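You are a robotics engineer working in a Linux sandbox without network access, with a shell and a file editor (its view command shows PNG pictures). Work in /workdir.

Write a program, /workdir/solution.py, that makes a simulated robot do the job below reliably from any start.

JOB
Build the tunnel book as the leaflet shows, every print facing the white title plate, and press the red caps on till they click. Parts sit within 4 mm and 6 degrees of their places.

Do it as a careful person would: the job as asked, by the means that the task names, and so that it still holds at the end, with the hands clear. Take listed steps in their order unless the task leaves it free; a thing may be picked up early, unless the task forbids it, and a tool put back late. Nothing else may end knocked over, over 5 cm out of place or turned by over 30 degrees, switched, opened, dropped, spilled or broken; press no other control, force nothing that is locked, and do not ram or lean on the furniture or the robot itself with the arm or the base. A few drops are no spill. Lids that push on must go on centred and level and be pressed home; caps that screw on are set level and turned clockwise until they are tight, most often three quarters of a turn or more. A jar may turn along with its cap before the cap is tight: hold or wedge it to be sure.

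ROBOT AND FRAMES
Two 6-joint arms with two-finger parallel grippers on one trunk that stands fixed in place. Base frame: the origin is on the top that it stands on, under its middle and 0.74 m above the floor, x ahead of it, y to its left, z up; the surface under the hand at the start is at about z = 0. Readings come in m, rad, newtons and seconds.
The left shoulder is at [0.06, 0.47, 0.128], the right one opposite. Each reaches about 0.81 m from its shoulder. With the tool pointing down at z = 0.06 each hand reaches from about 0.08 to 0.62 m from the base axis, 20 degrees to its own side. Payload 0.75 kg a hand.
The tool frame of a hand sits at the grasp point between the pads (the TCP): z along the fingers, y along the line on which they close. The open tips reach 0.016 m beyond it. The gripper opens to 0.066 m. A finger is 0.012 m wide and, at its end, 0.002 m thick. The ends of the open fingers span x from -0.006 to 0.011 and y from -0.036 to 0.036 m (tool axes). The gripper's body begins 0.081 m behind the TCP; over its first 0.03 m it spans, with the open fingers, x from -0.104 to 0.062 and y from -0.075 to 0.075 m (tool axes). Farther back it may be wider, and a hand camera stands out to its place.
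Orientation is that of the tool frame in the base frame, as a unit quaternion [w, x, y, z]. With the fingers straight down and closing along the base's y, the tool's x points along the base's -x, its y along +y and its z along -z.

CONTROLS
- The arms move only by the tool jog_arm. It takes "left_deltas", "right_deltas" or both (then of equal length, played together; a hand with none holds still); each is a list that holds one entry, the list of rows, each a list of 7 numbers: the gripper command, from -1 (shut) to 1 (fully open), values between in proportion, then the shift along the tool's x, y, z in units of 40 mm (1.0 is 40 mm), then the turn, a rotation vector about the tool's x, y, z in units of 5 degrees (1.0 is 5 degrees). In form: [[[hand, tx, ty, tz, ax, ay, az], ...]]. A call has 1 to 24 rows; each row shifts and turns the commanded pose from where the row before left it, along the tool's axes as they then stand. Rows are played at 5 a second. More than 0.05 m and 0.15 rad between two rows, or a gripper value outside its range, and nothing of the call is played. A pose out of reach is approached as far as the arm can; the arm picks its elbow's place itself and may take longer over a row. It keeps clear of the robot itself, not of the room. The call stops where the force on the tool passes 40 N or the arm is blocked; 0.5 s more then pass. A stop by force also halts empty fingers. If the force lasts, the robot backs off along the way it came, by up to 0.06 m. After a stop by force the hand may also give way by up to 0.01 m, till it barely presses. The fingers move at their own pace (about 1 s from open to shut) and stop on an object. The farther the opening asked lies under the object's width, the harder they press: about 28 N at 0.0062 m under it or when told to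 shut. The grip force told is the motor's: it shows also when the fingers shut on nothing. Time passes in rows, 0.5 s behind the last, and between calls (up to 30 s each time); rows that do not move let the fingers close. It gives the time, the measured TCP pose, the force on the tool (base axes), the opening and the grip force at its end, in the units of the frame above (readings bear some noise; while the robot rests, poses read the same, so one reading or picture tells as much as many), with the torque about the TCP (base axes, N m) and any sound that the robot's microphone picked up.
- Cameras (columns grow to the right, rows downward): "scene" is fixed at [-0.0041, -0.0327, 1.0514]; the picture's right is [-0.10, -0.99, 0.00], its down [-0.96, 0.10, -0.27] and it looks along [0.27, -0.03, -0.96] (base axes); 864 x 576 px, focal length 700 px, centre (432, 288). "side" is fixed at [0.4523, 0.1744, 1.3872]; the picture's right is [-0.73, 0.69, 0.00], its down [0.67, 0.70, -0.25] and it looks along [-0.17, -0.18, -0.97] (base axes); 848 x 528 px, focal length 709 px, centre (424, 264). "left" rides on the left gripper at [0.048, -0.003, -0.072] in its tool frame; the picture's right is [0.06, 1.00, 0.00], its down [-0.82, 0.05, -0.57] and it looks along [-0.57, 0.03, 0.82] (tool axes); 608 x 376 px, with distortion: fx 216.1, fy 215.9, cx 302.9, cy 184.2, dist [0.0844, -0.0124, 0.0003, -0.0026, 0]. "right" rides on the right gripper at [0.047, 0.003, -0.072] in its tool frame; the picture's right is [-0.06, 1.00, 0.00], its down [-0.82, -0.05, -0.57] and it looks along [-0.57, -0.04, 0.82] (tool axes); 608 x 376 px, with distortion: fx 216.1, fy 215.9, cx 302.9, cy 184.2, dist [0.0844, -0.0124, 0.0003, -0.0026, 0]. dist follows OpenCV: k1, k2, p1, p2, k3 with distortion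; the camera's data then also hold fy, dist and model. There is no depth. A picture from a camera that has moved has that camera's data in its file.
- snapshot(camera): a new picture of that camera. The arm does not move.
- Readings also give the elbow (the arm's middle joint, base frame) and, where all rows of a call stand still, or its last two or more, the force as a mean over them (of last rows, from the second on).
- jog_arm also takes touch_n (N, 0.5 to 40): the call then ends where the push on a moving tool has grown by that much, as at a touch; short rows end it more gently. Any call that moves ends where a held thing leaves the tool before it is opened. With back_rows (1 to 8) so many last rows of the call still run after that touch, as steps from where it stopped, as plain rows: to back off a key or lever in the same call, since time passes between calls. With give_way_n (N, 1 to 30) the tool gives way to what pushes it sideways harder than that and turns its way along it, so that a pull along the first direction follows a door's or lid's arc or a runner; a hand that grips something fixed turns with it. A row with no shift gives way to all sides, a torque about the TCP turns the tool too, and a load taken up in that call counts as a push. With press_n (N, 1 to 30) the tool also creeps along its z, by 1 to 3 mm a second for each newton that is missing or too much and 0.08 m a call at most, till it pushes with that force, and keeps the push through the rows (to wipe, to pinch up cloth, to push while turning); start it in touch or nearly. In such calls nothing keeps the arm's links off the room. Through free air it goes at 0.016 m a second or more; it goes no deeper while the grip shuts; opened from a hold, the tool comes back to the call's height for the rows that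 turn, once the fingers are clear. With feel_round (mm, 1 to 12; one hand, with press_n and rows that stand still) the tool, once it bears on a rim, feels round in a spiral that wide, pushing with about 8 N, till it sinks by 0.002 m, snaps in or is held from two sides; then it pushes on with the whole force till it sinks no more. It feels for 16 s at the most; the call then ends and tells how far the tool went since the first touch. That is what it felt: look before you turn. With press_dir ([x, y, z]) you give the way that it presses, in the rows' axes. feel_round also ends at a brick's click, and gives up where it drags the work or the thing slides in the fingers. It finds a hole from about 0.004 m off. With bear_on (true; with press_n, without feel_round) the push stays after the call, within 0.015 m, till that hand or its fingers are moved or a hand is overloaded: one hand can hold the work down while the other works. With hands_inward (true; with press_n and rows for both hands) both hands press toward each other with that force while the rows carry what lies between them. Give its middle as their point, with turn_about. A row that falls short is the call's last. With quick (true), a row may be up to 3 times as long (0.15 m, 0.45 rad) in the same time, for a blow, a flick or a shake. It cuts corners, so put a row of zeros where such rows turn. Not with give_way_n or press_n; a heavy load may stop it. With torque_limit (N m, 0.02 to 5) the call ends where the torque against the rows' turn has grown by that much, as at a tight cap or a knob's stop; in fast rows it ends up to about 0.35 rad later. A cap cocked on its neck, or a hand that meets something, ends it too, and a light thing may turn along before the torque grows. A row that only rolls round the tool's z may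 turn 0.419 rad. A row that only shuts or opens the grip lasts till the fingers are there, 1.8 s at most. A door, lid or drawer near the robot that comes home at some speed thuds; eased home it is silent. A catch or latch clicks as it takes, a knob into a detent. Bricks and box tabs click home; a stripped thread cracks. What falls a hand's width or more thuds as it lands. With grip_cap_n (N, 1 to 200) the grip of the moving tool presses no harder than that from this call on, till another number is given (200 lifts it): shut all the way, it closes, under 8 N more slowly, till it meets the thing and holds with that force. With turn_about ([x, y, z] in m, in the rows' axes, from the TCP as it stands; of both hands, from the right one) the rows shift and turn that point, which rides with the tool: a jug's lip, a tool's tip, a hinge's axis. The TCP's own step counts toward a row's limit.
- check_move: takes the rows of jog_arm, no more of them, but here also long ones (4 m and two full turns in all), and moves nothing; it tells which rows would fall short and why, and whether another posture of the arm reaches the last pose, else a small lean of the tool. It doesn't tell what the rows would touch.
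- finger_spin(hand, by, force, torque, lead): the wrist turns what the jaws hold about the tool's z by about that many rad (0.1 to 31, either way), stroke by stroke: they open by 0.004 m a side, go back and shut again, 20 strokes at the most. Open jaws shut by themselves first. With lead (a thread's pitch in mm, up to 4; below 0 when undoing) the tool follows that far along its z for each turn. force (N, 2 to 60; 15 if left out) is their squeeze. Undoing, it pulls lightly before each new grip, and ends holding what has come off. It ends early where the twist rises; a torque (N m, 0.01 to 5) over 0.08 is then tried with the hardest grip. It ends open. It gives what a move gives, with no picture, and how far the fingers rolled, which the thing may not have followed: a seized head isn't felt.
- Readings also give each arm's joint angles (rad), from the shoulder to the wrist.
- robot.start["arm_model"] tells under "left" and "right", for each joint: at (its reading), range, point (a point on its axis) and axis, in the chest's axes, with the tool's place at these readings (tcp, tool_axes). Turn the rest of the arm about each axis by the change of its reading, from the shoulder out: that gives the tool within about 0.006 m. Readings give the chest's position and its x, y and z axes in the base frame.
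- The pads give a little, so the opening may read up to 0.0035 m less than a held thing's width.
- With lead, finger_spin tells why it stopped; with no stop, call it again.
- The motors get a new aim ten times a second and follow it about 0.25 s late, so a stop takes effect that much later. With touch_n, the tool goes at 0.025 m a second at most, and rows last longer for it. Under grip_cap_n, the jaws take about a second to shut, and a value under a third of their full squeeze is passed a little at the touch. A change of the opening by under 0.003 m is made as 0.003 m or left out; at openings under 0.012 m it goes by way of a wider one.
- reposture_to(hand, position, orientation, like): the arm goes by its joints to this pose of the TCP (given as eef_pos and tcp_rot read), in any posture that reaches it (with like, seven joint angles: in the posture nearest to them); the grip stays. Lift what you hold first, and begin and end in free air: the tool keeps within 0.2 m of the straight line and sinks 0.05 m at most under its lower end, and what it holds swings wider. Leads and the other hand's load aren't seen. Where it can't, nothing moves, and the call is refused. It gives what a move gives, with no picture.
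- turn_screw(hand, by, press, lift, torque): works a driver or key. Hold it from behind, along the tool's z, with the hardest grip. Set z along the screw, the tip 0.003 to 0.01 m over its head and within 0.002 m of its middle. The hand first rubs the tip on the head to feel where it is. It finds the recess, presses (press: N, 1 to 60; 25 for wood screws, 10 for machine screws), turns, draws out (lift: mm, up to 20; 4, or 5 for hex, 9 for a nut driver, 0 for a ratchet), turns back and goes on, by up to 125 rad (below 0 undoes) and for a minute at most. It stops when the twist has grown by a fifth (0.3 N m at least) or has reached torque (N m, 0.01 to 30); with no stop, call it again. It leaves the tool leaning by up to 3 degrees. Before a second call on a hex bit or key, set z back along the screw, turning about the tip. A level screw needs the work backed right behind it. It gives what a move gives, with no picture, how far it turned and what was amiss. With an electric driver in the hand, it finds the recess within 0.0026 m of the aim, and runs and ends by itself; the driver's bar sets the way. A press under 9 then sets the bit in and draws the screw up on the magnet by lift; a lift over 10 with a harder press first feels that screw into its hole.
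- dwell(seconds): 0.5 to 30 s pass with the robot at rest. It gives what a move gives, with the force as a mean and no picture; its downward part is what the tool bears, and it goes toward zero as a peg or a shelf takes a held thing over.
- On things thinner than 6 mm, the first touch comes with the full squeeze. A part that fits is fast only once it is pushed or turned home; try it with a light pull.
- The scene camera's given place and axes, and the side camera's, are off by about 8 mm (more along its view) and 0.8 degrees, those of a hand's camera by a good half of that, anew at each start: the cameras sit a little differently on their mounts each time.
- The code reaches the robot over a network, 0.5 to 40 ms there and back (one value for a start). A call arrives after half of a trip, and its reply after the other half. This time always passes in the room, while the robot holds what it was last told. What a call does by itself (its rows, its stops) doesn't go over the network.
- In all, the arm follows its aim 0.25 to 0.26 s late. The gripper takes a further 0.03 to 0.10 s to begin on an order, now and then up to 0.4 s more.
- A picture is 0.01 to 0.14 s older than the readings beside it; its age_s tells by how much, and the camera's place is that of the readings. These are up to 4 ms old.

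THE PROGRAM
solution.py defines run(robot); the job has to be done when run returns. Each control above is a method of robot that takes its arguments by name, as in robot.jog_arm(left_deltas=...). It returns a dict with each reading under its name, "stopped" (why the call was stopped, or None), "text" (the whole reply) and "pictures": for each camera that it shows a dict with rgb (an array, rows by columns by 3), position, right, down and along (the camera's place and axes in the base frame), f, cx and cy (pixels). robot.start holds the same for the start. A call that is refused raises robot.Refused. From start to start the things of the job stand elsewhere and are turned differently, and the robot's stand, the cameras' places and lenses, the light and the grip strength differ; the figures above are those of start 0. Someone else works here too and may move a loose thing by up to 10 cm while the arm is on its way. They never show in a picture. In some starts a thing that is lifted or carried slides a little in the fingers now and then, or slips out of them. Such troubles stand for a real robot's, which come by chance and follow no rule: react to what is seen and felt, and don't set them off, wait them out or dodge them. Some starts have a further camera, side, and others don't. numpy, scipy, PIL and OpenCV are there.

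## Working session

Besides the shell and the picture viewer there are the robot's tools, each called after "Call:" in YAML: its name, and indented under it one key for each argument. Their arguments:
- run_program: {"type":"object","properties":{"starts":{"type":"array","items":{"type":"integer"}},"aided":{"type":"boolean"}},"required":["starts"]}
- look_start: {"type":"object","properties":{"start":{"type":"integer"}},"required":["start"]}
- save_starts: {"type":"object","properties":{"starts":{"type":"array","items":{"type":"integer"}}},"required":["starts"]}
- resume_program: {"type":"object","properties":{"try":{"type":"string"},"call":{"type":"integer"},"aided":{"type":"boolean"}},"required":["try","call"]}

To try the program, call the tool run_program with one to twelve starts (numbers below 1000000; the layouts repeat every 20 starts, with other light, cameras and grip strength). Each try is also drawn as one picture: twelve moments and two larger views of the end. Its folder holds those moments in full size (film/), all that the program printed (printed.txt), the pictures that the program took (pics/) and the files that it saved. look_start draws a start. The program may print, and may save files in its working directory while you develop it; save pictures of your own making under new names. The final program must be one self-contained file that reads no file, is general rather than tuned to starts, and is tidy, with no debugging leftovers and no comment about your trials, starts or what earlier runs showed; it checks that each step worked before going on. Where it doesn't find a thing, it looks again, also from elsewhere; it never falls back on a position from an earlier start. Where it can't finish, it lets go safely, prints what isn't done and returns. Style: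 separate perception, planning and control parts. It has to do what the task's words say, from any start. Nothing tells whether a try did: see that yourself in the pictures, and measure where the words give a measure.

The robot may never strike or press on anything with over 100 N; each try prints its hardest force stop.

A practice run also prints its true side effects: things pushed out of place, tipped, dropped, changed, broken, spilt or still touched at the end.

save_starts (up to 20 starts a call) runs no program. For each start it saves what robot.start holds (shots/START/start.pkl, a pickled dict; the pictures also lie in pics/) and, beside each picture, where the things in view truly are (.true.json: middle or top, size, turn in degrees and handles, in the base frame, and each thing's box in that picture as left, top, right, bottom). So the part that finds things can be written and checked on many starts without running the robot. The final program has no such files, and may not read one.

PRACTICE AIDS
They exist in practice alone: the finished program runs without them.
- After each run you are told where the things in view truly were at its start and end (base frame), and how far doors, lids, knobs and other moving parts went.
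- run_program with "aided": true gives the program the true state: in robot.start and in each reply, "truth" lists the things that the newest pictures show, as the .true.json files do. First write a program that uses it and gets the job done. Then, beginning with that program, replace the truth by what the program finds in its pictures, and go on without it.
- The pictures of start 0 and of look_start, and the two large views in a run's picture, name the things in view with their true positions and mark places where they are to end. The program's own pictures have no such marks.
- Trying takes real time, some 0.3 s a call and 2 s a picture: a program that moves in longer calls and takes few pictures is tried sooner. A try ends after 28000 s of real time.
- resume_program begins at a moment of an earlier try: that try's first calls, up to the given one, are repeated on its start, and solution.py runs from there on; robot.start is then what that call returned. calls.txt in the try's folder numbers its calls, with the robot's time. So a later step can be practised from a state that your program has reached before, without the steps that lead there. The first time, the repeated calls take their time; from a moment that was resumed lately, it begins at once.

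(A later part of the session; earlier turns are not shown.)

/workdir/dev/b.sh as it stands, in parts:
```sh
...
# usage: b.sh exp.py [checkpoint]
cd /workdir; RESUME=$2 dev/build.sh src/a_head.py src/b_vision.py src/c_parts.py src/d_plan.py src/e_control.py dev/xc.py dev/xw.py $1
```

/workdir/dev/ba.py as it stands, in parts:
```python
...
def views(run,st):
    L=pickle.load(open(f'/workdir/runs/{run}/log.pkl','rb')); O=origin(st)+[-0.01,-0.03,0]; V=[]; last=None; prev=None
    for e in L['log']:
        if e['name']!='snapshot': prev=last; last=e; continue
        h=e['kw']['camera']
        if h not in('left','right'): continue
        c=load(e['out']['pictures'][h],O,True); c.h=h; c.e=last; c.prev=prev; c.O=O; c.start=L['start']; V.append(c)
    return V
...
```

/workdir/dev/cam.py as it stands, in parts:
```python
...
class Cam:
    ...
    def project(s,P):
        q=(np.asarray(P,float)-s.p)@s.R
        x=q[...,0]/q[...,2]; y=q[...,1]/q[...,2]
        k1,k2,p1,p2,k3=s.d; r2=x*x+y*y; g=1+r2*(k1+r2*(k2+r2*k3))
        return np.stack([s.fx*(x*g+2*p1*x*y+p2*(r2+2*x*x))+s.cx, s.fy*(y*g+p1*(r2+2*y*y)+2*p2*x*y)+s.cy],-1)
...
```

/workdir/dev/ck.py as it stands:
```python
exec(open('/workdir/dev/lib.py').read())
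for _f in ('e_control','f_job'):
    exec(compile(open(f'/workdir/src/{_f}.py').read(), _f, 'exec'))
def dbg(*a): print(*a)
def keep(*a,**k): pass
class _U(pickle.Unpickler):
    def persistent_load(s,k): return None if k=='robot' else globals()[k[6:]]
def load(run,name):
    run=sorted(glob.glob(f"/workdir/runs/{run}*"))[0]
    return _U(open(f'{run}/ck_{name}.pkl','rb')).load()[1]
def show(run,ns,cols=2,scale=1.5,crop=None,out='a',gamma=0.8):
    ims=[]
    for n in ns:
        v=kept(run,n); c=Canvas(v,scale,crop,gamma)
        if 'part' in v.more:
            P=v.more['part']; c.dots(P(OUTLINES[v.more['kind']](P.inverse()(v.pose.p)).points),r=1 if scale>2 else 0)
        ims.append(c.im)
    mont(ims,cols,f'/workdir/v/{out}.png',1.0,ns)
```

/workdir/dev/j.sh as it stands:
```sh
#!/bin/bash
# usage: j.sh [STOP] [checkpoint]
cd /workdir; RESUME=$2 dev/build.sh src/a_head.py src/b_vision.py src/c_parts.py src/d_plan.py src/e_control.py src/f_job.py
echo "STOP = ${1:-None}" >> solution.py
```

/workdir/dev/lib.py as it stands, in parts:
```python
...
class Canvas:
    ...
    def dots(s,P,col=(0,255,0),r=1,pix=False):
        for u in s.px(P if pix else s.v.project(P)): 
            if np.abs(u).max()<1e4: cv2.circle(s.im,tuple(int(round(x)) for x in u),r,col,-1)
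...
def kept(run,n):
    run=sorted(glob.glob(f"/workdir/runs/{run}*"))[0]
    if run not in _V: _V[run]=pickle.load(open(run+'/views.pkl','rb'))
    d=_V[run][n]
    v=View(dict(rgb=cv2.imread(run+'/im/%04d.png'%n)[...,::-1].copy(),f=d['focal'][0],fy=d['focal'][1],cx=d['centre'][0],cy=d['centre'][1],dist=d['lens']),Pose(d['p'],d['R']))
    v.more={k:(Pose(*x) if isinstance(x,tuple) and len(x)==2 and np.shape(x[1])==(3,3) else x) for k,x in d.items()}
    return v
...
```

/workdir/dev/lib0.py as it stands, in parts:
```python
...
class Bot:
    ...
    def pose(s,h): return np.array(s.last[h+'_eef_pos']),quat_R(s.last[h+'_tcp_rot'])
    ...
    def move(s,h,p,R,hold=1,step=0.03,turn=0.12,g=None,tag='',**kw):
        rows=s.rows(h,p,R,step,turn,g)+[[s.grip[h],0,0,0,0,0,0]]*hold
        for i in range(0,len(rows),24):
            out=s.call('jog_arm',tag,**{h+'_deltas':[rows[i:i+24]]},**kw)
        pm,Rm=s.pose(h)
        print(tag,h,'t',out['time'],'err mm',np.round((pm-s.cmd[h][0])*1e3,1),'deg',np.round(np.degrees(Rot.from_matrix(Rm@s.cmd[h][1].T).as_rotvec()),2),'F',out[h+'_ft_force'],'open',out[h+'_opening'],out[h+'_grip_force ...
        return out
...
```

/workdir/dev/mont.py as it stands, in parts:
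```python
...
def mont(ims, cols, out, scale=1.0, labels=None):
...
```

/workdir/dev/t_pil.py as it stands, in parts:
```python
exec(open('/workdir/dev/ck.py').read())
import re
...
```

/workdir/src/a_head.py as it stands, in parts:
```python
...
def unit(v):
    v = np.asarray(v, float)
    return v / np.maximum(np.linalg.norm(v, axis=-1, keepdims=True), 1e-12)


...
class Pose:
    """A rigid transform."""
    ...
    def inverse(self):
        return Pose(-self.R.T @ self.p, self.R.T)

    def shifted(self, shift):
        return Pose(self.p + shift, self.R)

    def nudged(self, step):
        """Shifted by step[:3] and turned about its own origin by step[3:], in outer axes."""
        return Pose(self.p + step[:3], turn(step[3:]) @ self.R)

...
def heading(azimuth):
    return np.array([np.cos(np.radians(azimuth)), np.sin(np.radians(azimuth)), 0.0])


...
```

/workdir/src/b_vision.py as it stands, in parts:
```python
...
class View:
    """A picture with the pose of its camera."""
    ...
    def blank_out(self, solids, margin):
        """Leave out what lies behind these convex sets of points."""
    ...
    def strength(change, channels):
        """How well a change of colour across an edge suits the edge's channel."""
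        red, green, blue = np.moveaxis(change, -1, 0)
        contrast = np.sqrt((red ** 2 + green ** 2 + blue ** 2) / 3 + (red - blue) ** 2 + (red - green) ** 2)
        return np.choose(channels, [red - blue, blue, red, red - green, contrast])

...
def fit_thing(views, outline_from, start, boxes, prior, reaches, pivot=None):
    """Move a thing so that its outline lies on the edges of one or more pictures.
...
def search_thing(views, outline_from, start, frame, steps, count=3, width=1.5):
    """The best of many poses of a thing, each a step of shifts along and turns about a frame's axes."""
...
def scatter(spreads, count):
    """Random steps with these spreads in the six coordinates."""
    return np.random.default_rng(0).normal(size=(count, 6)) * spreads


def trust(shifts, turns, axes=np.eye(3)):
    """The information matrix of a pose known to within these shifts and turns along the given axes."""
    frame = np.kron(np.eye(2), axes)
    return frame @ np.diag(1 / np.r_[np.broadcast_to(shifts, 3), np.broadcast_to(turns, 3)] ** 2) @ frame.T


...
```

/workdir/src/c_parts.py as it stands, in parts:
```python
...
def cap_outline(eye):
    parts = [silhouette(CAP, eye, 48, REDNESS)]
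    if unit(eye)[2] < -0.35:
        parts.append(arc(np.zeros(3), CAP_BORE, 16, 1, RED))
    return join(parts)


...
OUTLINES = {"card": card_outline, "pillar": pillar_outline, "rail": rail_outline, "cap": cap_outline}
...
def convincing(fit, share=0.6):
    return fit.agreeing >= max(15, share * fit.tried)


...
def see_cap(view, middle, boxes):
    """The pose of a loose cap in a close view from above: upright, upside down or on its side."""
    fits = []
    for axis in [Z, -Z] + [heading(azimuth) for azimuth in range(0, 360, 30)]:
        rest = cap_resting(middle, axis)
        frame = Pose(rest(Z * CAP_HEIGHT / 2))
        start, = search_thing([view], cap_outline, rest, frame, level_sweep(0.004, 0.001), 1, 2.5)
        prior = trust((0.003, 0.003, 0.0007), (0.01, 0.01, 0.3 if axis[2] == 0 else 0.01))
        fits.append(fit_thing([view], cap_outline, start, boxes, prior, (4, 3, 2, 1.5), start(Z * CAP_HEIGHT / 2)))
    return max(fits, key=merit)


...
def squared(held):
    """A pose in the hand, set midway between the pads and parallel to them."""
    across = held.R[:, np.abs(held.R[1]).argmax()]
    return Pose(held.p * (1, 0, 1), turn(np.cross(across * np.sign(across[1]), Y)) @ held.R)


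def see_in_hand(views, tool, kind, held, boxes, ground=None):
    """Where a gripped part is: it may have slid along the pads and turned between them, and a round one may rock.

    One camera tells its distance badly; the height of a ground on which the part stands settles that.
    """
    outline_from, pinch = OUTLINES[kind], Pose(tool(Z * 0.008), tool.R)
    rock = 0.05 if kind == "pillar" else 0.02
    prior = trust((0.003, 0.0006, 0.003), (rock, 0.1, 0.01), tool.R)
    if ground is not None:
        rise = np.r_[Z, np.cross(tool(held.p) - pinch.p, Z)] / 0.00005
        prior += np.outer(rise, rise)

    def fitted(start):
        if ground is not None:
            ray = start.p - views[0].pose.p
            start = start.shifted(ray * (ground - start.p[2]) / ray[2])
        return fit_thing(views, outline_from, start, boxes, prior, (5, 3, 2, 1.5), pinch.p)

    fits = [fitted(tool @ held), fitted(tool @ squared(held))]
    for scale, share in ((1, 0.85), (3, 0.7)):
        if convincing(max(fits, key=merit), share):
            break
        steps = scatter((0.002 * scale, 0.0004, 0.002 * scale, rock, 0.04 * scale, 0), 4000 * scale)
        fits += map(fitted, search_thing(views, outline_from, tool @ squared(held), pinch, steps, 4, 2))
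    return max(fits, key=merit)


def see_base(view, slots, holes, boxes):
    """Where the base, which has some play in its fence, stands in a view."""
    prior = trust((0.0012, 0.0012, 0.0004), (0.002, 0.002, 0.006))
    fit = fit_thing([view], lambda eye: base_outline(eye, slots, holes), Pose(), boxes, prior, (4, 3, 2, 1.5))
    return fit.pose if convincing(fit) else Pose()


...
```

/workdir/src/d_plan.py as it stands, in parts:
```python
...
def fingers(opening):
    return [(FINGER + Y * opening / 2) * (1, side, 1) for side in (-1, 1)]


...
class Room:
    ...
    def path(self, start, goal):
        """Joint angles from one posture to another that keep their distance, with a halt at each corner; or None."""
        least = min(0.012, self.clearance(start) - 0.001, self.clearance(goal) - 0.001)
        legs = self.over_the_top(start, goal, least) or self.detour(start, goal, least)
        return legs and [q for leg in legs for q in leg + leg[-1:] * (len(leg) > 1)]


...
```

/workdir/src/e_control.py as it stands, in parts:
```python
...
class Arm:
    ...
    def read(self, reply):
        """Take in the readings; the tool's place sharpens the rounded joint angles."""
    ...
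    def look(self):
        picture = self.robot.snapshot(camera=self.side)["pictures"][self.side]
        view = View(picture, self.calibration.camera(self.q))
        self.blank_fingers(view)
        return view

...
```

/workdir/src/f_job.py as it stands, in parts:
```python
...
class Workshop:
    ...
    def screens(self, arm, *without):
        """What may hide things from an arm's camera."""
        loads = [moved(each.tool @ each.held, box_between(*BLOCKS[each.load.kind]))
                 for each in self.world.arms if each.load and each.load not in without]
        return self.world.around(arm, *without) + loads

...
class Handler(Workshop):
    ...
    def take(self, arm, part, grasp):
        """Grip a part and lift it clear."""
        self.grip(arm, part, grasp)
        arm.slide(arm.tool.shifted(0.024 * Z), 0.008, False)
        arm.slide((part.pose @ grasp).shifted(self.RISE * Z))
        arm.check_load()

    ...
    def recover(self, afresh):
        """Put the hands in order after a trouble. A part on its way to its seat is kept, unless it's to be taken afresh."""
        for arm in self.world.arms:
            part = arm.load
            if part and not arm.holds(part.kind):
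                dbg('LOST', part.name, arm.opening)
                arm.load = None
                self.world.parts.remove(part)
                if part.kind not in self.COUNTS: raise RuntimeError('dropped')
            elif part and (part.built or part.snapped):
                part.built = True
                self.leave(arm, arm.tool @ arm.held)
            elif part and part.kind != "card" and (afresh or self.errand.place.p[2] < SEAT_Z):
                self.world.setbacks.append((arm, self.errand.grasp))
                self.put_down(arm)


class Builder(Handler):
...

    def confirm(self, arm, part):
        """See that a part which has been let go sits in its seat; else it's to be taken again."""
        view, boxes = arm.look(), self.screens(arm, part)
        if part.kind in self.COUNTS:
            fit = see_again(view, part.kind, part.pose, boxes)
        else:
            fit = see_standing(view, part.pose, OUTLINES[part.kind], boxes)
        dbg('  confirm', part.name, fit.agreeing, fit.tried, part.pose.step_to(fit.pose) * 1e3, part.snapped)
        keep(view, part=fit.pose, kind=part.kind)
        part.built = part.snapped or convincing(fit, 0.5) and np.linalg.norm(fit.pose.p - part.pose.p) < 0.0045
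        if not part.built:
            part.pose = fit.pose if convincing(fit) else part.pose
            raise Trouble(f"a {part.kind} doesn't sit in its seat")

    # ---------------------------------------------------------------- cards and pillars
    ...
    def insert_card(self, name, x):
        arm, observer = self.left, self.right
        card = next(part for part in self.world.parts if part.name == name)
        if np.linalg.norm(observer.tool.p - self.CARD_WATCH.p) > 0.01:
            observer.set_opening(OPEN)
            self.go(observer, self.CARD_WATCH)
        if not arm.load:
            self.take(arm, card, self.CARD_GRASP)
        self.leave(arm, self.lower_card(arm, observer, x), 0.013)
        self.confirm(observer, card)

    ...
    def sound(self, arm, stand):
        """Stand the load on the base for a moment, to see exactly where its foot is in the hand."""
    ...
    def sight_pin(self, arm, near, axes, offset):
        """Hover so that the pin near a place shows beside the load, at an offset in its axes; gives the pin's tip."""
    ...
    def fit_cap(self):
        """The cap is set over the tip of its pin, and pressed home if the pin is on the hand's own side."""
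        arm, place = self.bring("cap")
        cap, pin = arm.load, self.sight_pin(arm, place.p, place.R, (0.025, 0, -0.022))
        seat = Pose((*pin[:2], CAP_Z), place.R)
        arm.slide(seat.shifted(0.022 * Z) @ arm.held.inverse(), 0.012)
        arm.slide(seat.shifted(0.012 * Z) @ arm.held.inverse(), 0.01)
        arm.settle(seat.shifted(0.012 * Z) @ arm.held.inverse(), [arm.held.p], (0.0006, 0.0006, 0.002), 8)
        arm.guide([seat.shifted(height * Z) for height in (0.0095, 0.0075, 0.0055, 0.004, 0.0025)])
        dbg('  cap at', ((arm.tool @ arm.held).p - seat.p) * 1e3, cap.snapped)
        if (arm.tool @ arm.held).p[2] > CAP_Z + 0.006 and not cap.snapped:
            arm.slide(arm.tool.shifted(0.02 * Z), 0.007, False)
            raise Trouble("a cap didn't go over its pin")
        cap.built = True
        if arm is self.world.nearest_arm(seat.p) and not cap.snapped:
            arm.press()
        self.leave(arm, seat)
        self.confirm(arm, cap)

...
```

```bash
cd /workdir && sed -n '/STEP 19 /,$p' runs/035_start2/dbg.txt | grep -v -E "CHECKPOINT|  go |push|gripped|locate|allot" | cut -c1-120 | head -120 | awk '!/settled/ || (prev ~ /pin/) {print} {prev=$0}'
```

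```text
[435 583s] STEP 19 cap 1 0
[439 594s]   before cap 0 48 [0. 0. 0. 0. 0. 0.]
[439 594s] TROUBLE a cap isn't where it was
[439 594s] STEP 19 cap 1 1
[447 612s] inspect cap [  92. -194.   26.] -> [  91.9 -193.2   17.8] [0. 0. 1.] 48 48
[451 624s]   before cap 48 48 [ 0.6  0.5  0.3  0.1 -2.6 -0.1]
[462 638s]   in hand 32 34 [-0.8 -1.  -3.  -2.2 43.1 11.1] at [ 64.9  43.1 167.6]
[462 638s]   pin 20 30 [ 0.1 -0.6  0. ] [ 72.7  67.5 147.1]
[465 642s]     settled 1 [0.4 0.6 0.5]
[466 644s]   cap at [1.1 0.2 5.5] False
[469 646s]   confirm cap 34 48 [ 3.4  3.1 -0.  -0.3  4.   0.3] False
[469 646s] TROUBLE a cap doesn't sit in its seat
[469 646s] STEP 19 cap 1 2
[471 651s]   before cap 35 48 [-0.  -0.5 -0.5 -3.5  3.6  1. ]
[478 658s]   in hand 29 31 [ -0.5  -1.3   3.  -64.1  16.6   1.5] at [ 67.8  42.2 169.9]
[478 658s]   pin 18 30 [0.4 0.3 0. ] [ 73.1  67.8 147.1]
[480 661s]     settled 0 [-0.1  0.3 -0.2]
[481 662s]   cap at [-0.8  0.3  7.2] False
[482 664s] TROUBLE a cap didn't go over its pin
[482 664s] STEP 19 cap 1 3
[483 664s]   in hand 30 31 [  0.1  -0.1   0.8 -23.2   1.1  -1. ] at [ 72.1  67.6 167.1]
[487 676s]   in hand 29 31 [-0.2  0.4  2.3  4.   1.1 -1.2] at [-186.2  -52.1   45.1]
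[495 685s] inspect cap [-184.7  -49.7   10.6] -> [-184.2  -49.8    0.5] [0. 0. 1.] 48 48
[498 694s]   before cap 48 48 [ 0.1  1.   0.3 -0.2  0.  -0.4]
[508 713s]   in hand 31 31 [-0.1 -0.1 -0.4 11.5  1.9  0.1] at [ 78.5  43.4 169.6]
[508 713s]   pin 23 30 [-1.  -0.1  0. ] [ 72.2  67.7 147.1]
[510 715s]     settled 0 [0.5 0.1 1.1]
[511 717s]   cap at [ 0.1 -0.3  2.8] False
[514 720s]   confirm cap 48 48 [-0.1 -0.5  0.4 -0.   0.   0.1] False
[514 720s] STEP 20 cap 2 0
[516 725s]   before cap 40 48 [ 0.3  0.  -0.1  0.   0.   0.1]
[523 735s]   in hand 17 33 [   2.2    3.2   -8.8  290.6 -174.7   -1.7] at [-56.5  95.  161.5]
[523 735s]   pin 29 30 [-0.9 -1.6 -0. ] [-72.1  68.1 147.1]
[523 735s] TROUBLE the right arm has no way there
[523 735s] STEP 20 cap 2 1
[525 737s]   in hand 22 47 [  3.3   6.4 -11.4 179.9 -89.1  -6. ] at [-61.3  85.6 165.8]
[525 737s]   pin 16 30 [ 0.4  0.8 -0. ] [-71.7  68.9 147. ]
[527 739s]   in hand 22 45 [  4.3   7.  -15.4  99.1 -57.9  -3.9] at [-57.   90.6 164.4]
[527 739s]   pin 20 30 [-0.8 -0.5 -0. ] [-72.9  67.6 147. ]
[527 739s] TROUBLE the right arm has no way there
[527 739s] STEP 20 cap 2 2
[529 743s]   in hand 15 33 [ 0.1  0.3 -1.2 13.4 -7.7 -0.5] at [-62.6  86.3 173.7]
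[529 743s]   pin 23 30 [ 2.6  3.2 -0. ] [-70.3  70.8 147. ]
[529 743s] TROUBLE the right arm has no way there
[529 743s] STEP 20 cap 2 3
[530 743s]   in hand 20 46 [  2.3   2.4 -15.2  -4.8 -44.    5.1] at [-60.4  88.4 159.6]
[533 750s]   in hand 24 48 [  0.4   0.2 -17.   38.4 -25.1   6.6] at [-223.2  -52.1   24.2]
[540 759s] inspect cap [-225.   -51.2    9. ] -> [-229.   -54.2    0. ] [0. 0. 1.] 0 48
[542 762s] inspect cap [-225.   -51.2    9. ] -> [-227.   -54.2    0. ] [0. 0. 1.] 0 48
[549 777s] inspect cap [-230. -100.    8.] -> [-236.   -97.2    9.1] [ 1.  -0.2  0. ] 33 48
[553 787s]   before cap 48 48 [ 0.1 -0.2 -1.1 -0.  -7.4  0. ]
[562 801s]   in hand 30 31 [ -0.3   0.   -0.2 -11.4  -2.4  -2.2] at [-86.   87.9 172.2]
[562 801s]   pin 21 30 [-1.8 -2.1 -0. ] [-72.1  68.7 147. ]
[564 804s]     settled 0 [-0.2  0.5 -0.5]
[565 806s]   cap at [-0.2 -0.3  2.3] False
[568 808s]   confirm cap 48 48 [ 0.1  0.7 -0.1  4.3  2.4  0.2] False
[568 808s] STEP 21 cap 3 0
[570 814s]   before cap 45 48 [ 0.1  0.2 -0.  -0.3 -2.4  0.9]
[579 826s]   in hand 25 28 [  0.5   0.5  -0.7   1.8 -10.1  -0. ] at [ 90.7 -51.6 170.8]
[579 826s]   pin 21 30 [-0.5  0.1 -0. ] [ 71.2 -68.5 147. ]
[583 829s]     settled 2 [ 0.6 -0.4  0.2]
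[584 831s]   cap at [-0.3  1.1  3.4] False
[592 838s]   confirm cap 48 48 [ 0.1  0.2  0.6 -0.9  0.3  0. ] True
[592 838s] STEP 22 cap 4 0
[592 838s] shift right cap [-236.   -97.2    9.1] [-185.   -51.2    2.2] [ 0.  -0.2  1. ] 0.50
[595 846s]   before cap 22 48 [ 4.4 -1.3 -0.4  0.  -0.  -9.9]
[595 846s] TROUBLE a cap isn't where it was
[595 846s] STEP 22 cap 4 1
[604 870s] inspect cap [-228. -102.    8.] -> [-229.5 -106.5    8.7] [ 0.2  1.  -0. ] 33 48
[604 870s] shift right cap [-229.5 -106.5    8.7] [-185.   -51.2    2.2] [0.1 0.1 1. ] 1.00
[608 879s]   before cap 32 48 [ 0.2  0.7 -0.7 -4.2  0.5  3.6]
[615 885s]   in hand 26 28 [  -0.3   -0.7   -0.4 -141.9   36.3   -6.7] at [-229.6 -107.2   46.6]
[617 887s]   in hand 25 28 [-0.   0.3  1.1 -0.1 -9.7  4.9] at [-186.5  -58.3   50.3]
[624 896s] inspect cap [-185.   -51.2    9.4] -> [-185.5  -62.     8.6] [0. 1. 0.] 46 48
[624 896s] shift right cap [-185.5  -62.     8.6] [-185.   -51.2    2.2] [0.1 0.1 1. ] 1.00
[627 901s]   before cap 48 48 [ 0.3  0.4 -0.9 -0.1  0.2  0.4]
[633 906s]   in hand 25 26 [-0.   0.  -0.7 27.9 -1.5  2. ] at [-185.5  -62.2   47.1]
[635 911s]   in hand 23 25 [-1.9 -0.7  1.3 36.9 38.1 44.1] at [-187.1  -52.    43.1]
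[642 923s] inspect cap [-183.9  -50.2   10.6] -> [-184.5  -50.3    0.5] [ 0. -0.  1.] 48 48
[646 931s]   before cap 45 48 [-0.1 -0.   0.1 -1.4 -0.8  0.7]
[653 940s]   in hand 24 30 [ -0.2   0.2  -0.2 -33.7  27.2  -0.1] at [-58.9 -50.2 168.8]
[653 940s]   pin 27 30 [ 0.1  0.8 -0. ] [-72.1 -68.  147. ]
[655 943s]     settled 0 [ 0.4 -0.3  0.6]
[656 944s]   cap at [-0.9  1.4  2.9] False
[664 952s]   confirm cap 46 48 [ 0.1  0.6  0.8 -2.   0.1  0.1] True
[664 952s] STEP 23 pressing the caps 0
[669 965s]   before cap 48 48 [-0.   0.2  0.7  0.1  0.1 -0.4]
[687 981s]   confirm cap 48 48 [ 0.8 -0.1 -0.6 -0.1  0.1 -0.1] True
[690 989s]   before cap 46 48 [ 1.1 -1.1  1.6  3.5  1.   0.7]
[704 1002s]   confirm cap 47 48 [-0.8  0.4 -0.4 -0.4 -1.3  0. ] True
[704 1002s] STEP 24 clearing the hands 0
```

```bash
cd /workdir && cat >> dev/ck.py <<'E'
def origin(k):
    k%=20
    return np.array([0.335-0.05*(k in (4,10,14,16)), -0.03+(-0.05 if k in (2,15) else 0 if k in (0,10,19) else 0.05),0])
_L={}
def truth(run,n,name):
    run=sorted(glob.glob(f"/workdir/runs/{run}*"))[0]
    if run not in _L: _L[run]=pickle.load(open(run+'/log.pkl','rb'))
    d=_L[run]; k=int(run.split('start')[1])
    return [(np.round((np.array(t['centre'])-origin(k))*1e3).astype(int).tolist(),t.get('tilt',0),t.get('yaw')) for t in d['log'][n-1-d['base']]['out'].get('truth',[]) if name in t['name']]
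def reply(run,n):
    truth(run,n,'x'); d=_L[sorted(glob.glob(f"/workdir/runs/{run}*"))[0]]; return d['log'][n-1-d['base']]['out']
E
cat > dev/t_s.py <<'E'
exec(open('/workdir/dev/ck.py').read())
ns=[451,462,469,516,523,530]
show('035',ns,3,3,(220,40,390,190))
for n in ns+[540,549,595,604]: print(n,truth('035',n,'cap'),reply('035',n).get('right_opening'))
E
python3 dev/t_s.py
```

```text
451 [([-175, -207, 9], 0, -162.0), ([-129, -244, 27], 0, 175.0), ([143, -133, 27], 0, -117.0), ([91, -194, 27], 0, 175.0)] None
462 [([-175, -207, 9], 0, -162.0), ([66, 44, 179], 0, 35.0), ([143, -133, 27], 0, -117.0), ([91, -194, 27], 0, 175.0)] None
469 [([-175, -207, 9], 0, -162.0), ([75, 70, 151], 30, 26.0), ([143, -133, 27], 0, -117.0), ([91, -194, 27], 0, 175.0)] None
516 [([72, 67, 150], 0, 38.0), ([-184, -51, 9], 0, -145.0), ([143, -133, 27], 0, -117.0), ([91, -194, 27], 0, 175.0)] None
523 [([72, 67, 150], 0, 37.0), ([-184, -51, 9], 0, -145.0), ([-59, 92, 179], 0, -57.0), ([91, -194, 27], 0, 175.0)] None
530 [([72, 67, 150], 0, 37.0), ([-184, -51, 9], 0, -145.0), ([-65, 82, 191], 7, -57.0), ([91, -194, 27], 0, 175.0)] None
540 [([72, 67, 150], 0, 37.0), ([-184, -51, 9], 0, -145.0), ([-229, -100, 9], 103, -4.0), ([91, -194, 27], 0, 175.0)] None
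549 [([72, 67, 150], 0, 37.0), ([-184, -51, 9], 0, -145.0), ([-229, -100, 9], 103, -4.0), ([91, -194, 27], 0, 175.0)] None
595 [([73, 67, 150], 0, 37.0), ([71, -69, 148], 0, 176.0), ([-229, -100, 9], 103, -4.0), ([-72, 68, 150], 0, -65.0)] None
604 [([73, 67, 150], 0, 37.0), ([71, -69, 148], 0, 176.0), ([-229, -100, 9], 103, -4.0), ([-72, 68, 150], 0, -65.0)] None
```

View /workdir/v/a.png

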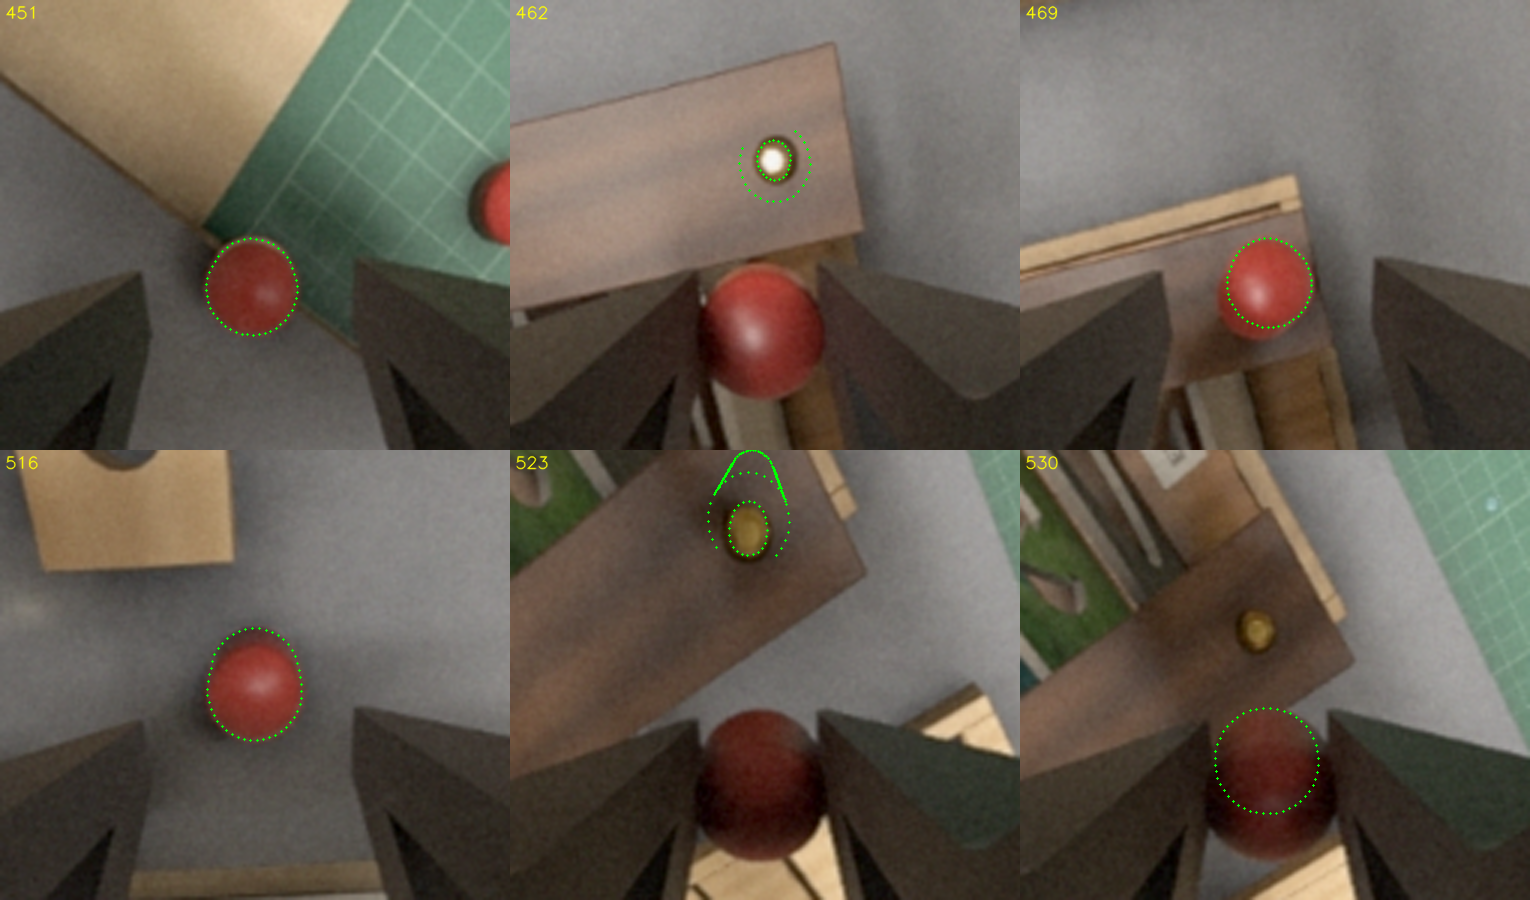

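```bash
cd /workdir && cat > dev/t_cap.py <<'E'
exec(open('/workdir/dev/ck.py').read())
import re
def dbg(*a): pass
S=[]
for run in sorted(glob.glob('/workdir/runs/02[678]*')+glob.glob('/workdir/runs/035*')):
    name=run.split('/')[-1]; txt=open(run+'/dbg.txt').read()
    if not os.path.isdir(run+'/im'): continue
    V=pickle.load(open(run+'/views.pkl','rb'))
    B=load(name,sorted(glob.glob(run+'/ck_*.pkl'),key=os.path.getmtime)[-1].split('ck_')[1][:-4])
    for m in re.finditer(r'\[(\d+) \d+s\]\s+(in hand (\d+) (\d+) .* at \[(.*)\]|before cap|confirm cap|cap sits|inspect cap)',txt):
        n=int(m[1])
        if n not in V: continue
        v=kept(name,n); T=truth(name,n,'cap')
        if not T: continue
        if m[3]:
            if int(m[4])>50 or v.more['kind']=='card': continue
            p=np.array(m[5].split(),float)/1e3
        else: p=v.more['part'].p
        c,tilt,yaw=min(T,key=lambda t:np.linalg.norm(np.array(t[0])/1e3-p)); c=np.array(c)/1e3
        if np.linalg.norm(c-p)>0.035 or tilt>8: continue
        side=list(reply(name,n)['pictures'])[0]; arm=getattr(B,side); cal=arm.calibration
        tool=v.pose@cal.mount.nudged(cal.values[cal.MOUNT]).inverse()
        op=0.0181 if m[3] else 0.066 if 'inspect' in m[2] else 0.03
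        sec=tool(np.reshape(fingers(op),(2,-1,10,3))); v.blank_out([f[k:k+2].reshape(-1,3) for f in sec for k in range(11)],2)
        S.append((name,n,'hand' if m[3] else 'loose',v,Pose(c-0.0085*Z)))
print(len(S))
def mk(k,b=0):
    def strength(change,channels):
        r,g,bl=np.moveaxis(change,-1,0); return (r-k*g-b*bl)/max(1,(k+b)*0.6)
    return staticmethod(strength)
for k,b in ((1,0),(1.5,0),(2,0),(2.5,0),(3.2,0),(4.5,0)):
    View.strength=mk(k,b); out={'hand':[],'loose':[]}
    for name,n,what,v,P in S:
        f=fit_thing([v],cap_outline,P,[],trust(0.01,0.005),(4,3,2,1.5))
        ray=unit(P.p-v.pose.p); e=f.pose.p-P.p
        out[what].append((f.agreeing/max(1,f.tried),e@ray*1e3))
    for w,o in out.items():
        o=np.array(o); print(k,b,w,len(o),'share min %.2f p10 %.2f mean %.2f | depth mean %.1f sd %.1f max %.1f'%(o[:,0].min(),np.percentile(o[:,0],10),o[:,0].mean(),o[:,1].mean(),o[:,1].std(),np.abs(o[:,1]).max()))
E
python3 dev/t_cap.py
```

```text
92
1 0 hand 22 share min 0.13 p10 0.44 mean 0.83 | depth mean -0.1 sd 1.8 max 5.5
1 0 loose 70 share min 0.71 p10 0.96 mean 0.98 | depth mean 0.5 sd 1.3 max 7.1
1.5 0 hand 22 share min 0.39 p10 0.81 mean 0.91 | depth mean 1.7 sd 4.0 max 14.5
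1.5 0 loose 70 share min 0.73 p10 0.81 mean 0.96 | depth mean 1.0 sd 1.5 max 6.5
2 0 hand 22 share min 0.45 p10 0.78 mean 0.88 | depth mean 1.4 sd 3.2 max 12.0
2 0 loose 70 share min 0.27 p10 0.77 mean 0.94 | depth mean 1.2 sd 2.4 max 9.4
2.5 0 hand 22 share min 0.47 p10 0.71 mean 0.85 | depth mean 1.2 sd 3.6 max 11.8
2.5 0 loose 70 share min 0.27 p10 0.73 mean 0.93 | depth mean 1.3 sd 2.6 max 9.4
3.2 0 hand 22 share min 0.47 p10 0.67 mean 0.83 | depth mean 1.2 sd 3.7 max 11.6
3.2 0 loose 70 share min 0.27 p10 0.70 mean 0.91 | depth mean 1.4 sd 2.9 max 8.8
4.5 0 hand 22 share min 0.49 p10 0.63 mean 0.81 | depth mean 1.2 sd 3.7 max 11.5
4.5 0 loose 70 share min 0.27 p10 0.69 mean 0.90 | depth mean 1.3 sd 3.3 max 9.0
```

```bash
cd /workdir && python3 - <<'E'
s=open('dev/t_cap.py').read()
s=s[:s.index('def mk(')]
open('dev/capset.py','w').write(s)
E
cat > dev/t_cap2.py <<'E'
exec(open('/workdir/dev/capset.py').read())
H=[s for s in S if s[2]=='hand']+[s for s in S if s[2]=='loose'][::5]
ims=[]
for name,n,what,v,P in H[:36]:
    u=v.project(P(Z*0.008)).astype(int); c=Canvas(v,2.6,(u[0]-32,u[1]-32,u[0]+32,u[1]+32),0.7); ims.append(c.im)
mont(ims,9,'/workdir/v/a.png',1.0,[f'{s[0][1:3]}_{s[0][-1]}_{s[1]}' for s in H[:36]])
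E
python3 dev/t_cap2.py
```

```text
92
```

View /workdir/v/a.png

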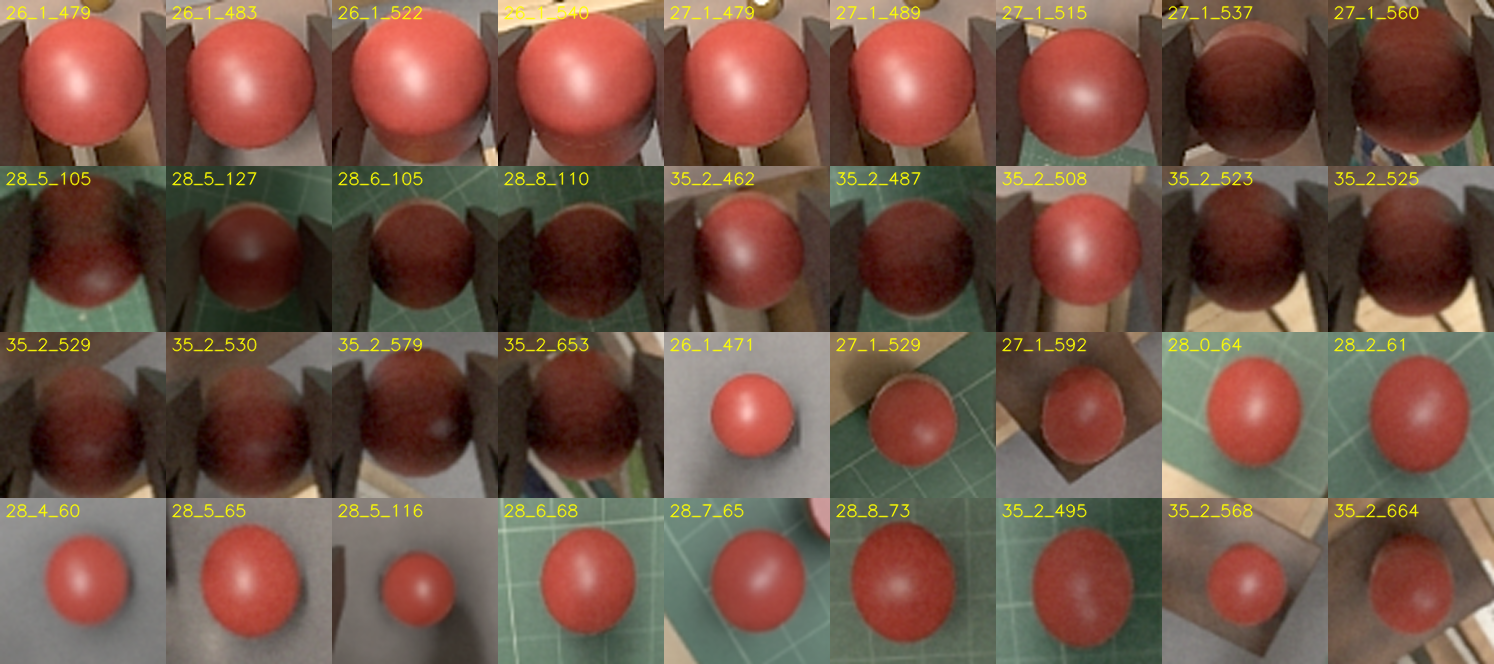

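```bash
cd /workdir && cat > dev/t_cap3.py <<'E'
exec(open('/workdir/dev/capset.py').read())
def con(r,g,b): return np.sqrt((r**2+g**2+b**2)/3+(r-b)**2+(r-g)**2)
F={'r-g':lambda r,g,b:r-g,'any':con,'r-1.2g':lambda r,g,b:r-1.2*g,'r-g+.3|g|':lambda r,g,b:r-g+0.3*np.abs(g),'r-g+.6|g|':lambda r,g,b:r-g+0.6*np.abs(g),'r-g+|g|':lambda r,g,b:r-g+np.abs(g),'any+r-g':lambda r,g,b:con(r,g,b)+r-g}
for nm,fn in F.items():
    View.strength=staticmethod(lambda ch,c,fn=fn:fn(*np.moveaxis(ch,-1,0))); out={'hand':[],'loose':[]}
    for name,n,what,v,P in S:
        ray=unit(P.p-v.pose.p); a=unit(np.cross(ray,X)); ax=np.c_[a,np.cross(ray,a),ray]
        f=fit_thing([v],cap_outline,P,[],trust((0.002,0.002,0.0002),0.005,ax),(4,3,2,1.5))
        g=fit_thing([v],cap_outline,f.pose,[],trust(0.01,0.005),(2,1.5))
        out[what].append((f.agreeing/max(1,f.tried),g.agreeing/max(1,g.tried),(g.pose.p-P.p)@ray*1e3))
    print(nm.ljust(10),end='')
    for w,o in out.items():
        o=np.array(o); print(w,'tight min %.2f p10 %.2f mean %.2f free min %.2f mean %.2f depth %.1f sd %.1f'%(o[:,0].min(),np.percentile(o[:,0],10),o[:,0].mean(),o[:,1].min(),o[:,1].mean(),o[:,2].mean(),o[:,2].std()),end=' | ')
    print()
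E
python3 dev/t_cap3.py
```

```text
92
r-g       hand tight min 0.09 p10 0.37 mean 0.75 free min 0.06 mean 0.82 depth -0.3 sd 1.4 | loose tight min 0.65 p10 0.91 mean 0.98 free min 0.71 mean 0.98 depth 0.5 sd 1.0 | 
any       hand tight min 0.16 p10 0.44 mean 0.83 free min 0.15 mean 0.89 depth -0.6 sd 1.1 | loose tight min 0.23 p10 0.96 mean 0.97 free min 0.21 mean 0.98 depth 0.2 sd 1.2 | 
r-1.2g    hand tight min 0.20 p10 0.47 mean 0.83 free min 0.28 mean 0.90 depth 0.0 sd 1.7 | loose tight min 0.65 p10 0.85 mean 0.96 free min 0.71 mean 0.97 depth 0.7 sd 1.0 | 
r-g+.3|g| hand tight min 0.10 p10 0.46 mean 0.83 free min 0.06 mean 0.90 depth -0.3 sd 1.2 | loose tight min 0.65 p10 0.94 mean 0.98 free min 0.71 mean 0.98 depth 0.2 sd 1.1 | 
r-g+.6|g| hand tight min 0.13 p10 0.44 mean 0.81 free min 0.16 mean 0.89 depth -0.4 sd 1.2 | loose tight min 0.67 p10 0.94 mean 0.98 free min 0.71 mean 0.98 depth 0.0 sd 1.1 | 
r-g+|g|   hand tight min 0.22 p10 0.48 mean 0.81 free min 0.19 mean 0.88 depth -0.3 sd 1.2 | loose tight min 0.19 p10 0.92 mean 0.96 free min 0.23 mean 0.97 depth -0.1 sd 1.2 | 
any+r-g   hand tight min 0.20 p10 0.45 mean 0.84 free min 0.32 mean 0.92 depth -0.5 sd 1.1 | loose tight min 0.27 p10 0.94 mean 0.97 free min 0.21 mean 0.98 depth 0.2 sd 1.2 | 
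```

```bash
cd /workdir && python3 - <<'E'
def sub(f,a,b):
    s=open(f).read(); assert s.count(a)==1,(f,a,s.count(a)); open(f,'w').write(s.replace(a,b))
sub('src/b_vision.py',"[red - blue, blue, red, red - green, contrast]","[red - blue, blue, red, red - green + 0.5 * np.abs(green), contrast]")
f='src/c_parts.py'
s=open(f).read()
a=s.index('def see_in_hand'); b=s.index('def see_base')
s=s[:a]+'''def see_in_hand(views, tool, kind, held, boxes, ground=None):
    """Where a gripped part is: it may have slid along the pads and turned between them, and a round one may rock.

    One camera tells a small part's distance badly. So a cap keeps the distance that it had,
    unless the part stands on a ground of known height.
    """
    outline_from, pinch, eye, foot = OUTLINES[kind], Pose(tool(Z * 0.008), tool.R), views[0].pose.p, tool(held.p)
    rock, swivel = 0.05 if kind == "pillar" else 0.02, 0.05 if kind == "cap" else 0.1
    prior = trust((0.003, 0.0006, 0.003), (rock, swivel, 0.01), tool.R)
    gauge, level = (Z, ground) if ground else (unit(foot - eye), foot @ unit(foot - eye))
    if ground or kind == "cap":
        rise = np.r_[gauge, np.cross(foot - pinch.p, gauge)] / 0.00005
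        prior += np.outer(rise, rise)

    def fitted(start):
        if ground or kind == "cap":
            start = start.shifted((start.p - eye) * (level - start.p @ gauge) / ((start.p - eye) @ gauge))
        return fit_thing(views, outline_from, start, boxes, prior, (5, 3, 2, 1.5), pinch.p)

    fits = [fitted(tool @ held), fitted(tool @ squared(held))]
    for scale, share in ((1, 0.85), (3, 0.7)):
        if convincing(max(fits, key=merit), share):
            break
        steps = scatter((0.002 * scale, 0.0004, 0.002 * scale, rock, 0.4 * swivel * scale, 0), 4000 * scale)
        starts = search_thing(views, outline_from, tool @ squared(held), pinch, steps, 4, 2)
        fits += [fit for fit in map(fitted, starts) if convincing(fit, 0.5 + 0.06 * scale)]
    return max(fits, key=merit)


'''+s[b:]
open(f,'w').write(s)
f='src/f_job.py'
sub(f,'''        cap, pin = arm.load, self.sight_pin(arm, place.p, place.R, (0.025, 0, -0.022))
''','''        self.sound(arm, place.shifted(-0.024 * np.sign(place.p[0]) * X))
        cap, pin = arm.load, self.sight_pin(arm, place.p, place.R, (0.025, 0, -0.022))
''')
sub(f,"CAP_Z + 0.006 and not cap.snapped","CAP_Z + 0.005 and not cap.snapped")
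sub(f,'''part.kind != "card" and (afresh or self.errand''','''part.kind != "card" and (afresh or part.kind == "cap" or self.errand''')
sub(f,'''    def confirm(self, arm, part):
        """See that a part which has been let go sits in its seat; else it's to be taken again."""
        view, boxes = arm.look(), self.screens(arm, part)
''','''    def confirm(self, arm, part, observer=None):
        """See that the part which an arm has let go sits in its seat; if it doesn't, take it again."""
        view, boxes = (observer or arm).look(), self.screens(observer or arm, part)
''')
sub(f,'''            part.pose = fit.pose if convincing(fit) else part.pose
''','''            part.pose = fit.pose if convincing(fit) else part.pose
            self.take(arm, part, arm.held.inverse())
''')
sub(f,"self.confirm(observer, card)","self.confirm(arm, card, observer)")
E
cat > dev/t_s.py <<'E'
exec(open('/workdir/dev/ck.py').read())
ims=[];lab=[]
for run,n in [('035',549),('035',595),('035',604),('035',608),('035',624),('035',627),('028_start7',105),('028_start7',109)]:
    v=kept(run,n); P=v.more['part']; c=min(truth(run,n,'cap'),key=lambda t:np.linalg.norm(np.array(t[0])/1e3-P.p)); mid=np.array(c[0])/1e3
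    f=see_cap(v,mid,[]); print(n,c,f.agreeing,f.pose.R[:,2],P.R[:,2])
    u=v.project(mid).astype(int); cv=Canvas(v,5,(u[0]-32,u[1]-32,u[0]+32,u[1]+32),0.7); cv.dots(f.pose(cap_outline(f.pose.inverse()(v.pose.p)).points)); ims.append(cv.im); lab.append(n)
mont(ims,4,'/workdir/v/a.png',1.0,lab)
E
python3 dev/t_s.py
```

```text
549 ([-229, -100, 9], 103, -4.0) 32 [0.19 0.98 0.  ] [ 0.98 -0.21  0.  ]
595 ([-229, -100, 9], 103, -4.0) 37 [ 0.4   0.92 -0.  ] [ 0.98 -0.22  0.  ]
604 ([-229, -100, 9], 103, -4.0) 34 [ 0.19  0.98 -0.  ] [ 0.18  0.98 -0.  ]
608 ([-229, -100, 9], 103, -4.0) 37 [-0.99  0.11  0.  ] [ 0.17  0.98 -0.  ]
624 ([-185, -54, 9], 90, -1.0) 46 [0. 1. 0.] [0. 1. 0.]
627 ([-185, -54, 9], 90, -1.0) 47 [-0.  1.  0.] [0. 1. 0.]
105 ([-187, -154, 9], 103, 2.0) 41 [-0.  1.  0.] [0. 1. 0.]
109 ([-187, -154, 9], 103, 2.0) 33 [ 1.   -0.05 -0.  ] [ 0.  1. -0.]
```

View /workdir/v/a.png

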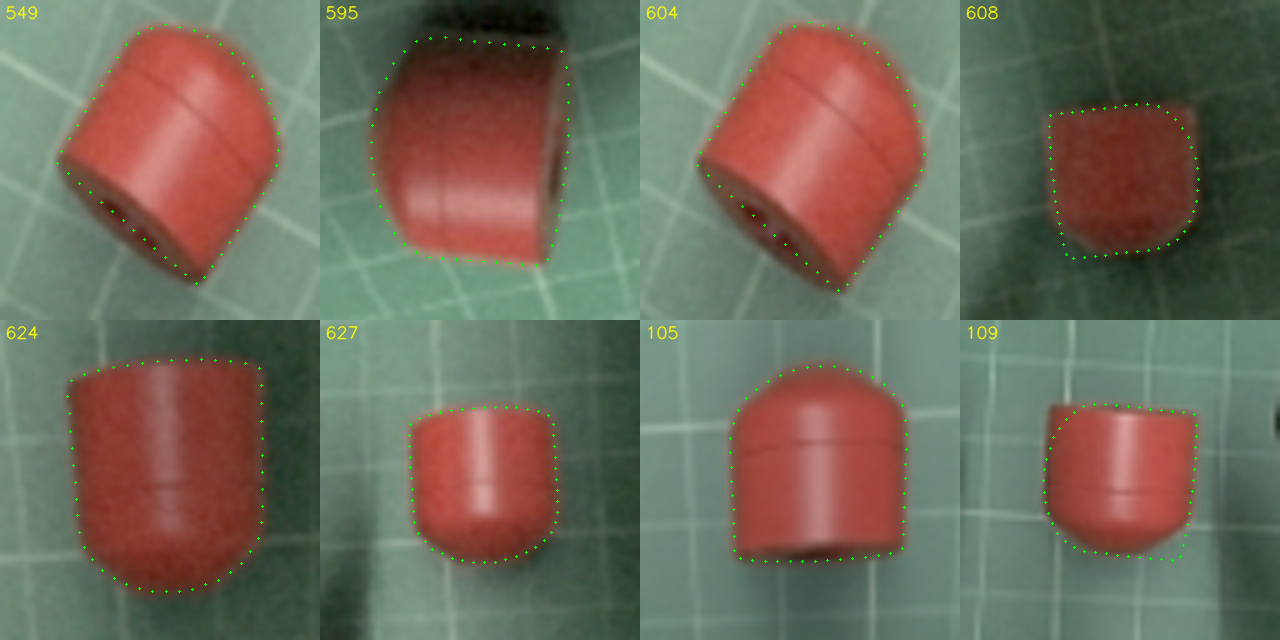

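```bash
cd /workdir && python3 - <<'E'
def sub(f,a,b):
    s=open(f).read(); assert s.count(a)==1,(f,a,s.count(a)); open(f,'w').write(s.replace(a,b))
f='src/c_parts.py'
sub(f,'''upright, upside down or on its side."""''','''upright, upside down, or on its side, level or nose down."""''')
sub(f,"[heading(azimuth) for azimuth in range(0, 360, 30)]:","[unit(heading(azimuth) - dip * Z) for azimuth in range(0, 360, 30) for dip in (0, 0.23)]:")
sub(f,"0.3 if axis[2] == 0 else 0.01","0.3 if abs(axis[2]) < 0.9 else 0.01")
E
python3 dev/t_s.py; dev/j.sh None; rm -rf runs/00* runs/01* runs/02[0-5]*/im 2>/dev/null; du -sh runs
```

```text
549 ([-229, -100, 9], 103, -4.0) 47 [ 0.17  0.96 -0.22] [ 0.98 -0.21  0.  ]
595 ([-229, -100, 9], 103, -4.0) 43 [ 0.18  0.96 -0.22] [ 0.98 -0.22  0.  ]
604 ([-229, -100, 9], 103, -4.0) 47 [ 0.17  0.96 -0.22] [ 0.18  0.98 -0.  ]
608 ([-229, -100, 9], 103, -4.0) 47 [ 0.17  0.96 -0.22] [ 0.17  0.98 -0.  ]
624 ([-185, -54, 9], 90, -1.0) 46 [0. 1. 0.] [0. 1. 0.]
627 ([-185, -54, 9], 90, -1.0) 47 [-0.  1.  0.] [0. 1. 0.]
105 ([-187, -154, 9], 103, 2.0) 44 [ 0.03  0.97 -0.22] [0. 1. 0.]
109 ([-187, -154, 9], 103, 2.0) 48 [ 0.    0.97 -0.23] [ 0.  1. -0.]
396M	runs
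```

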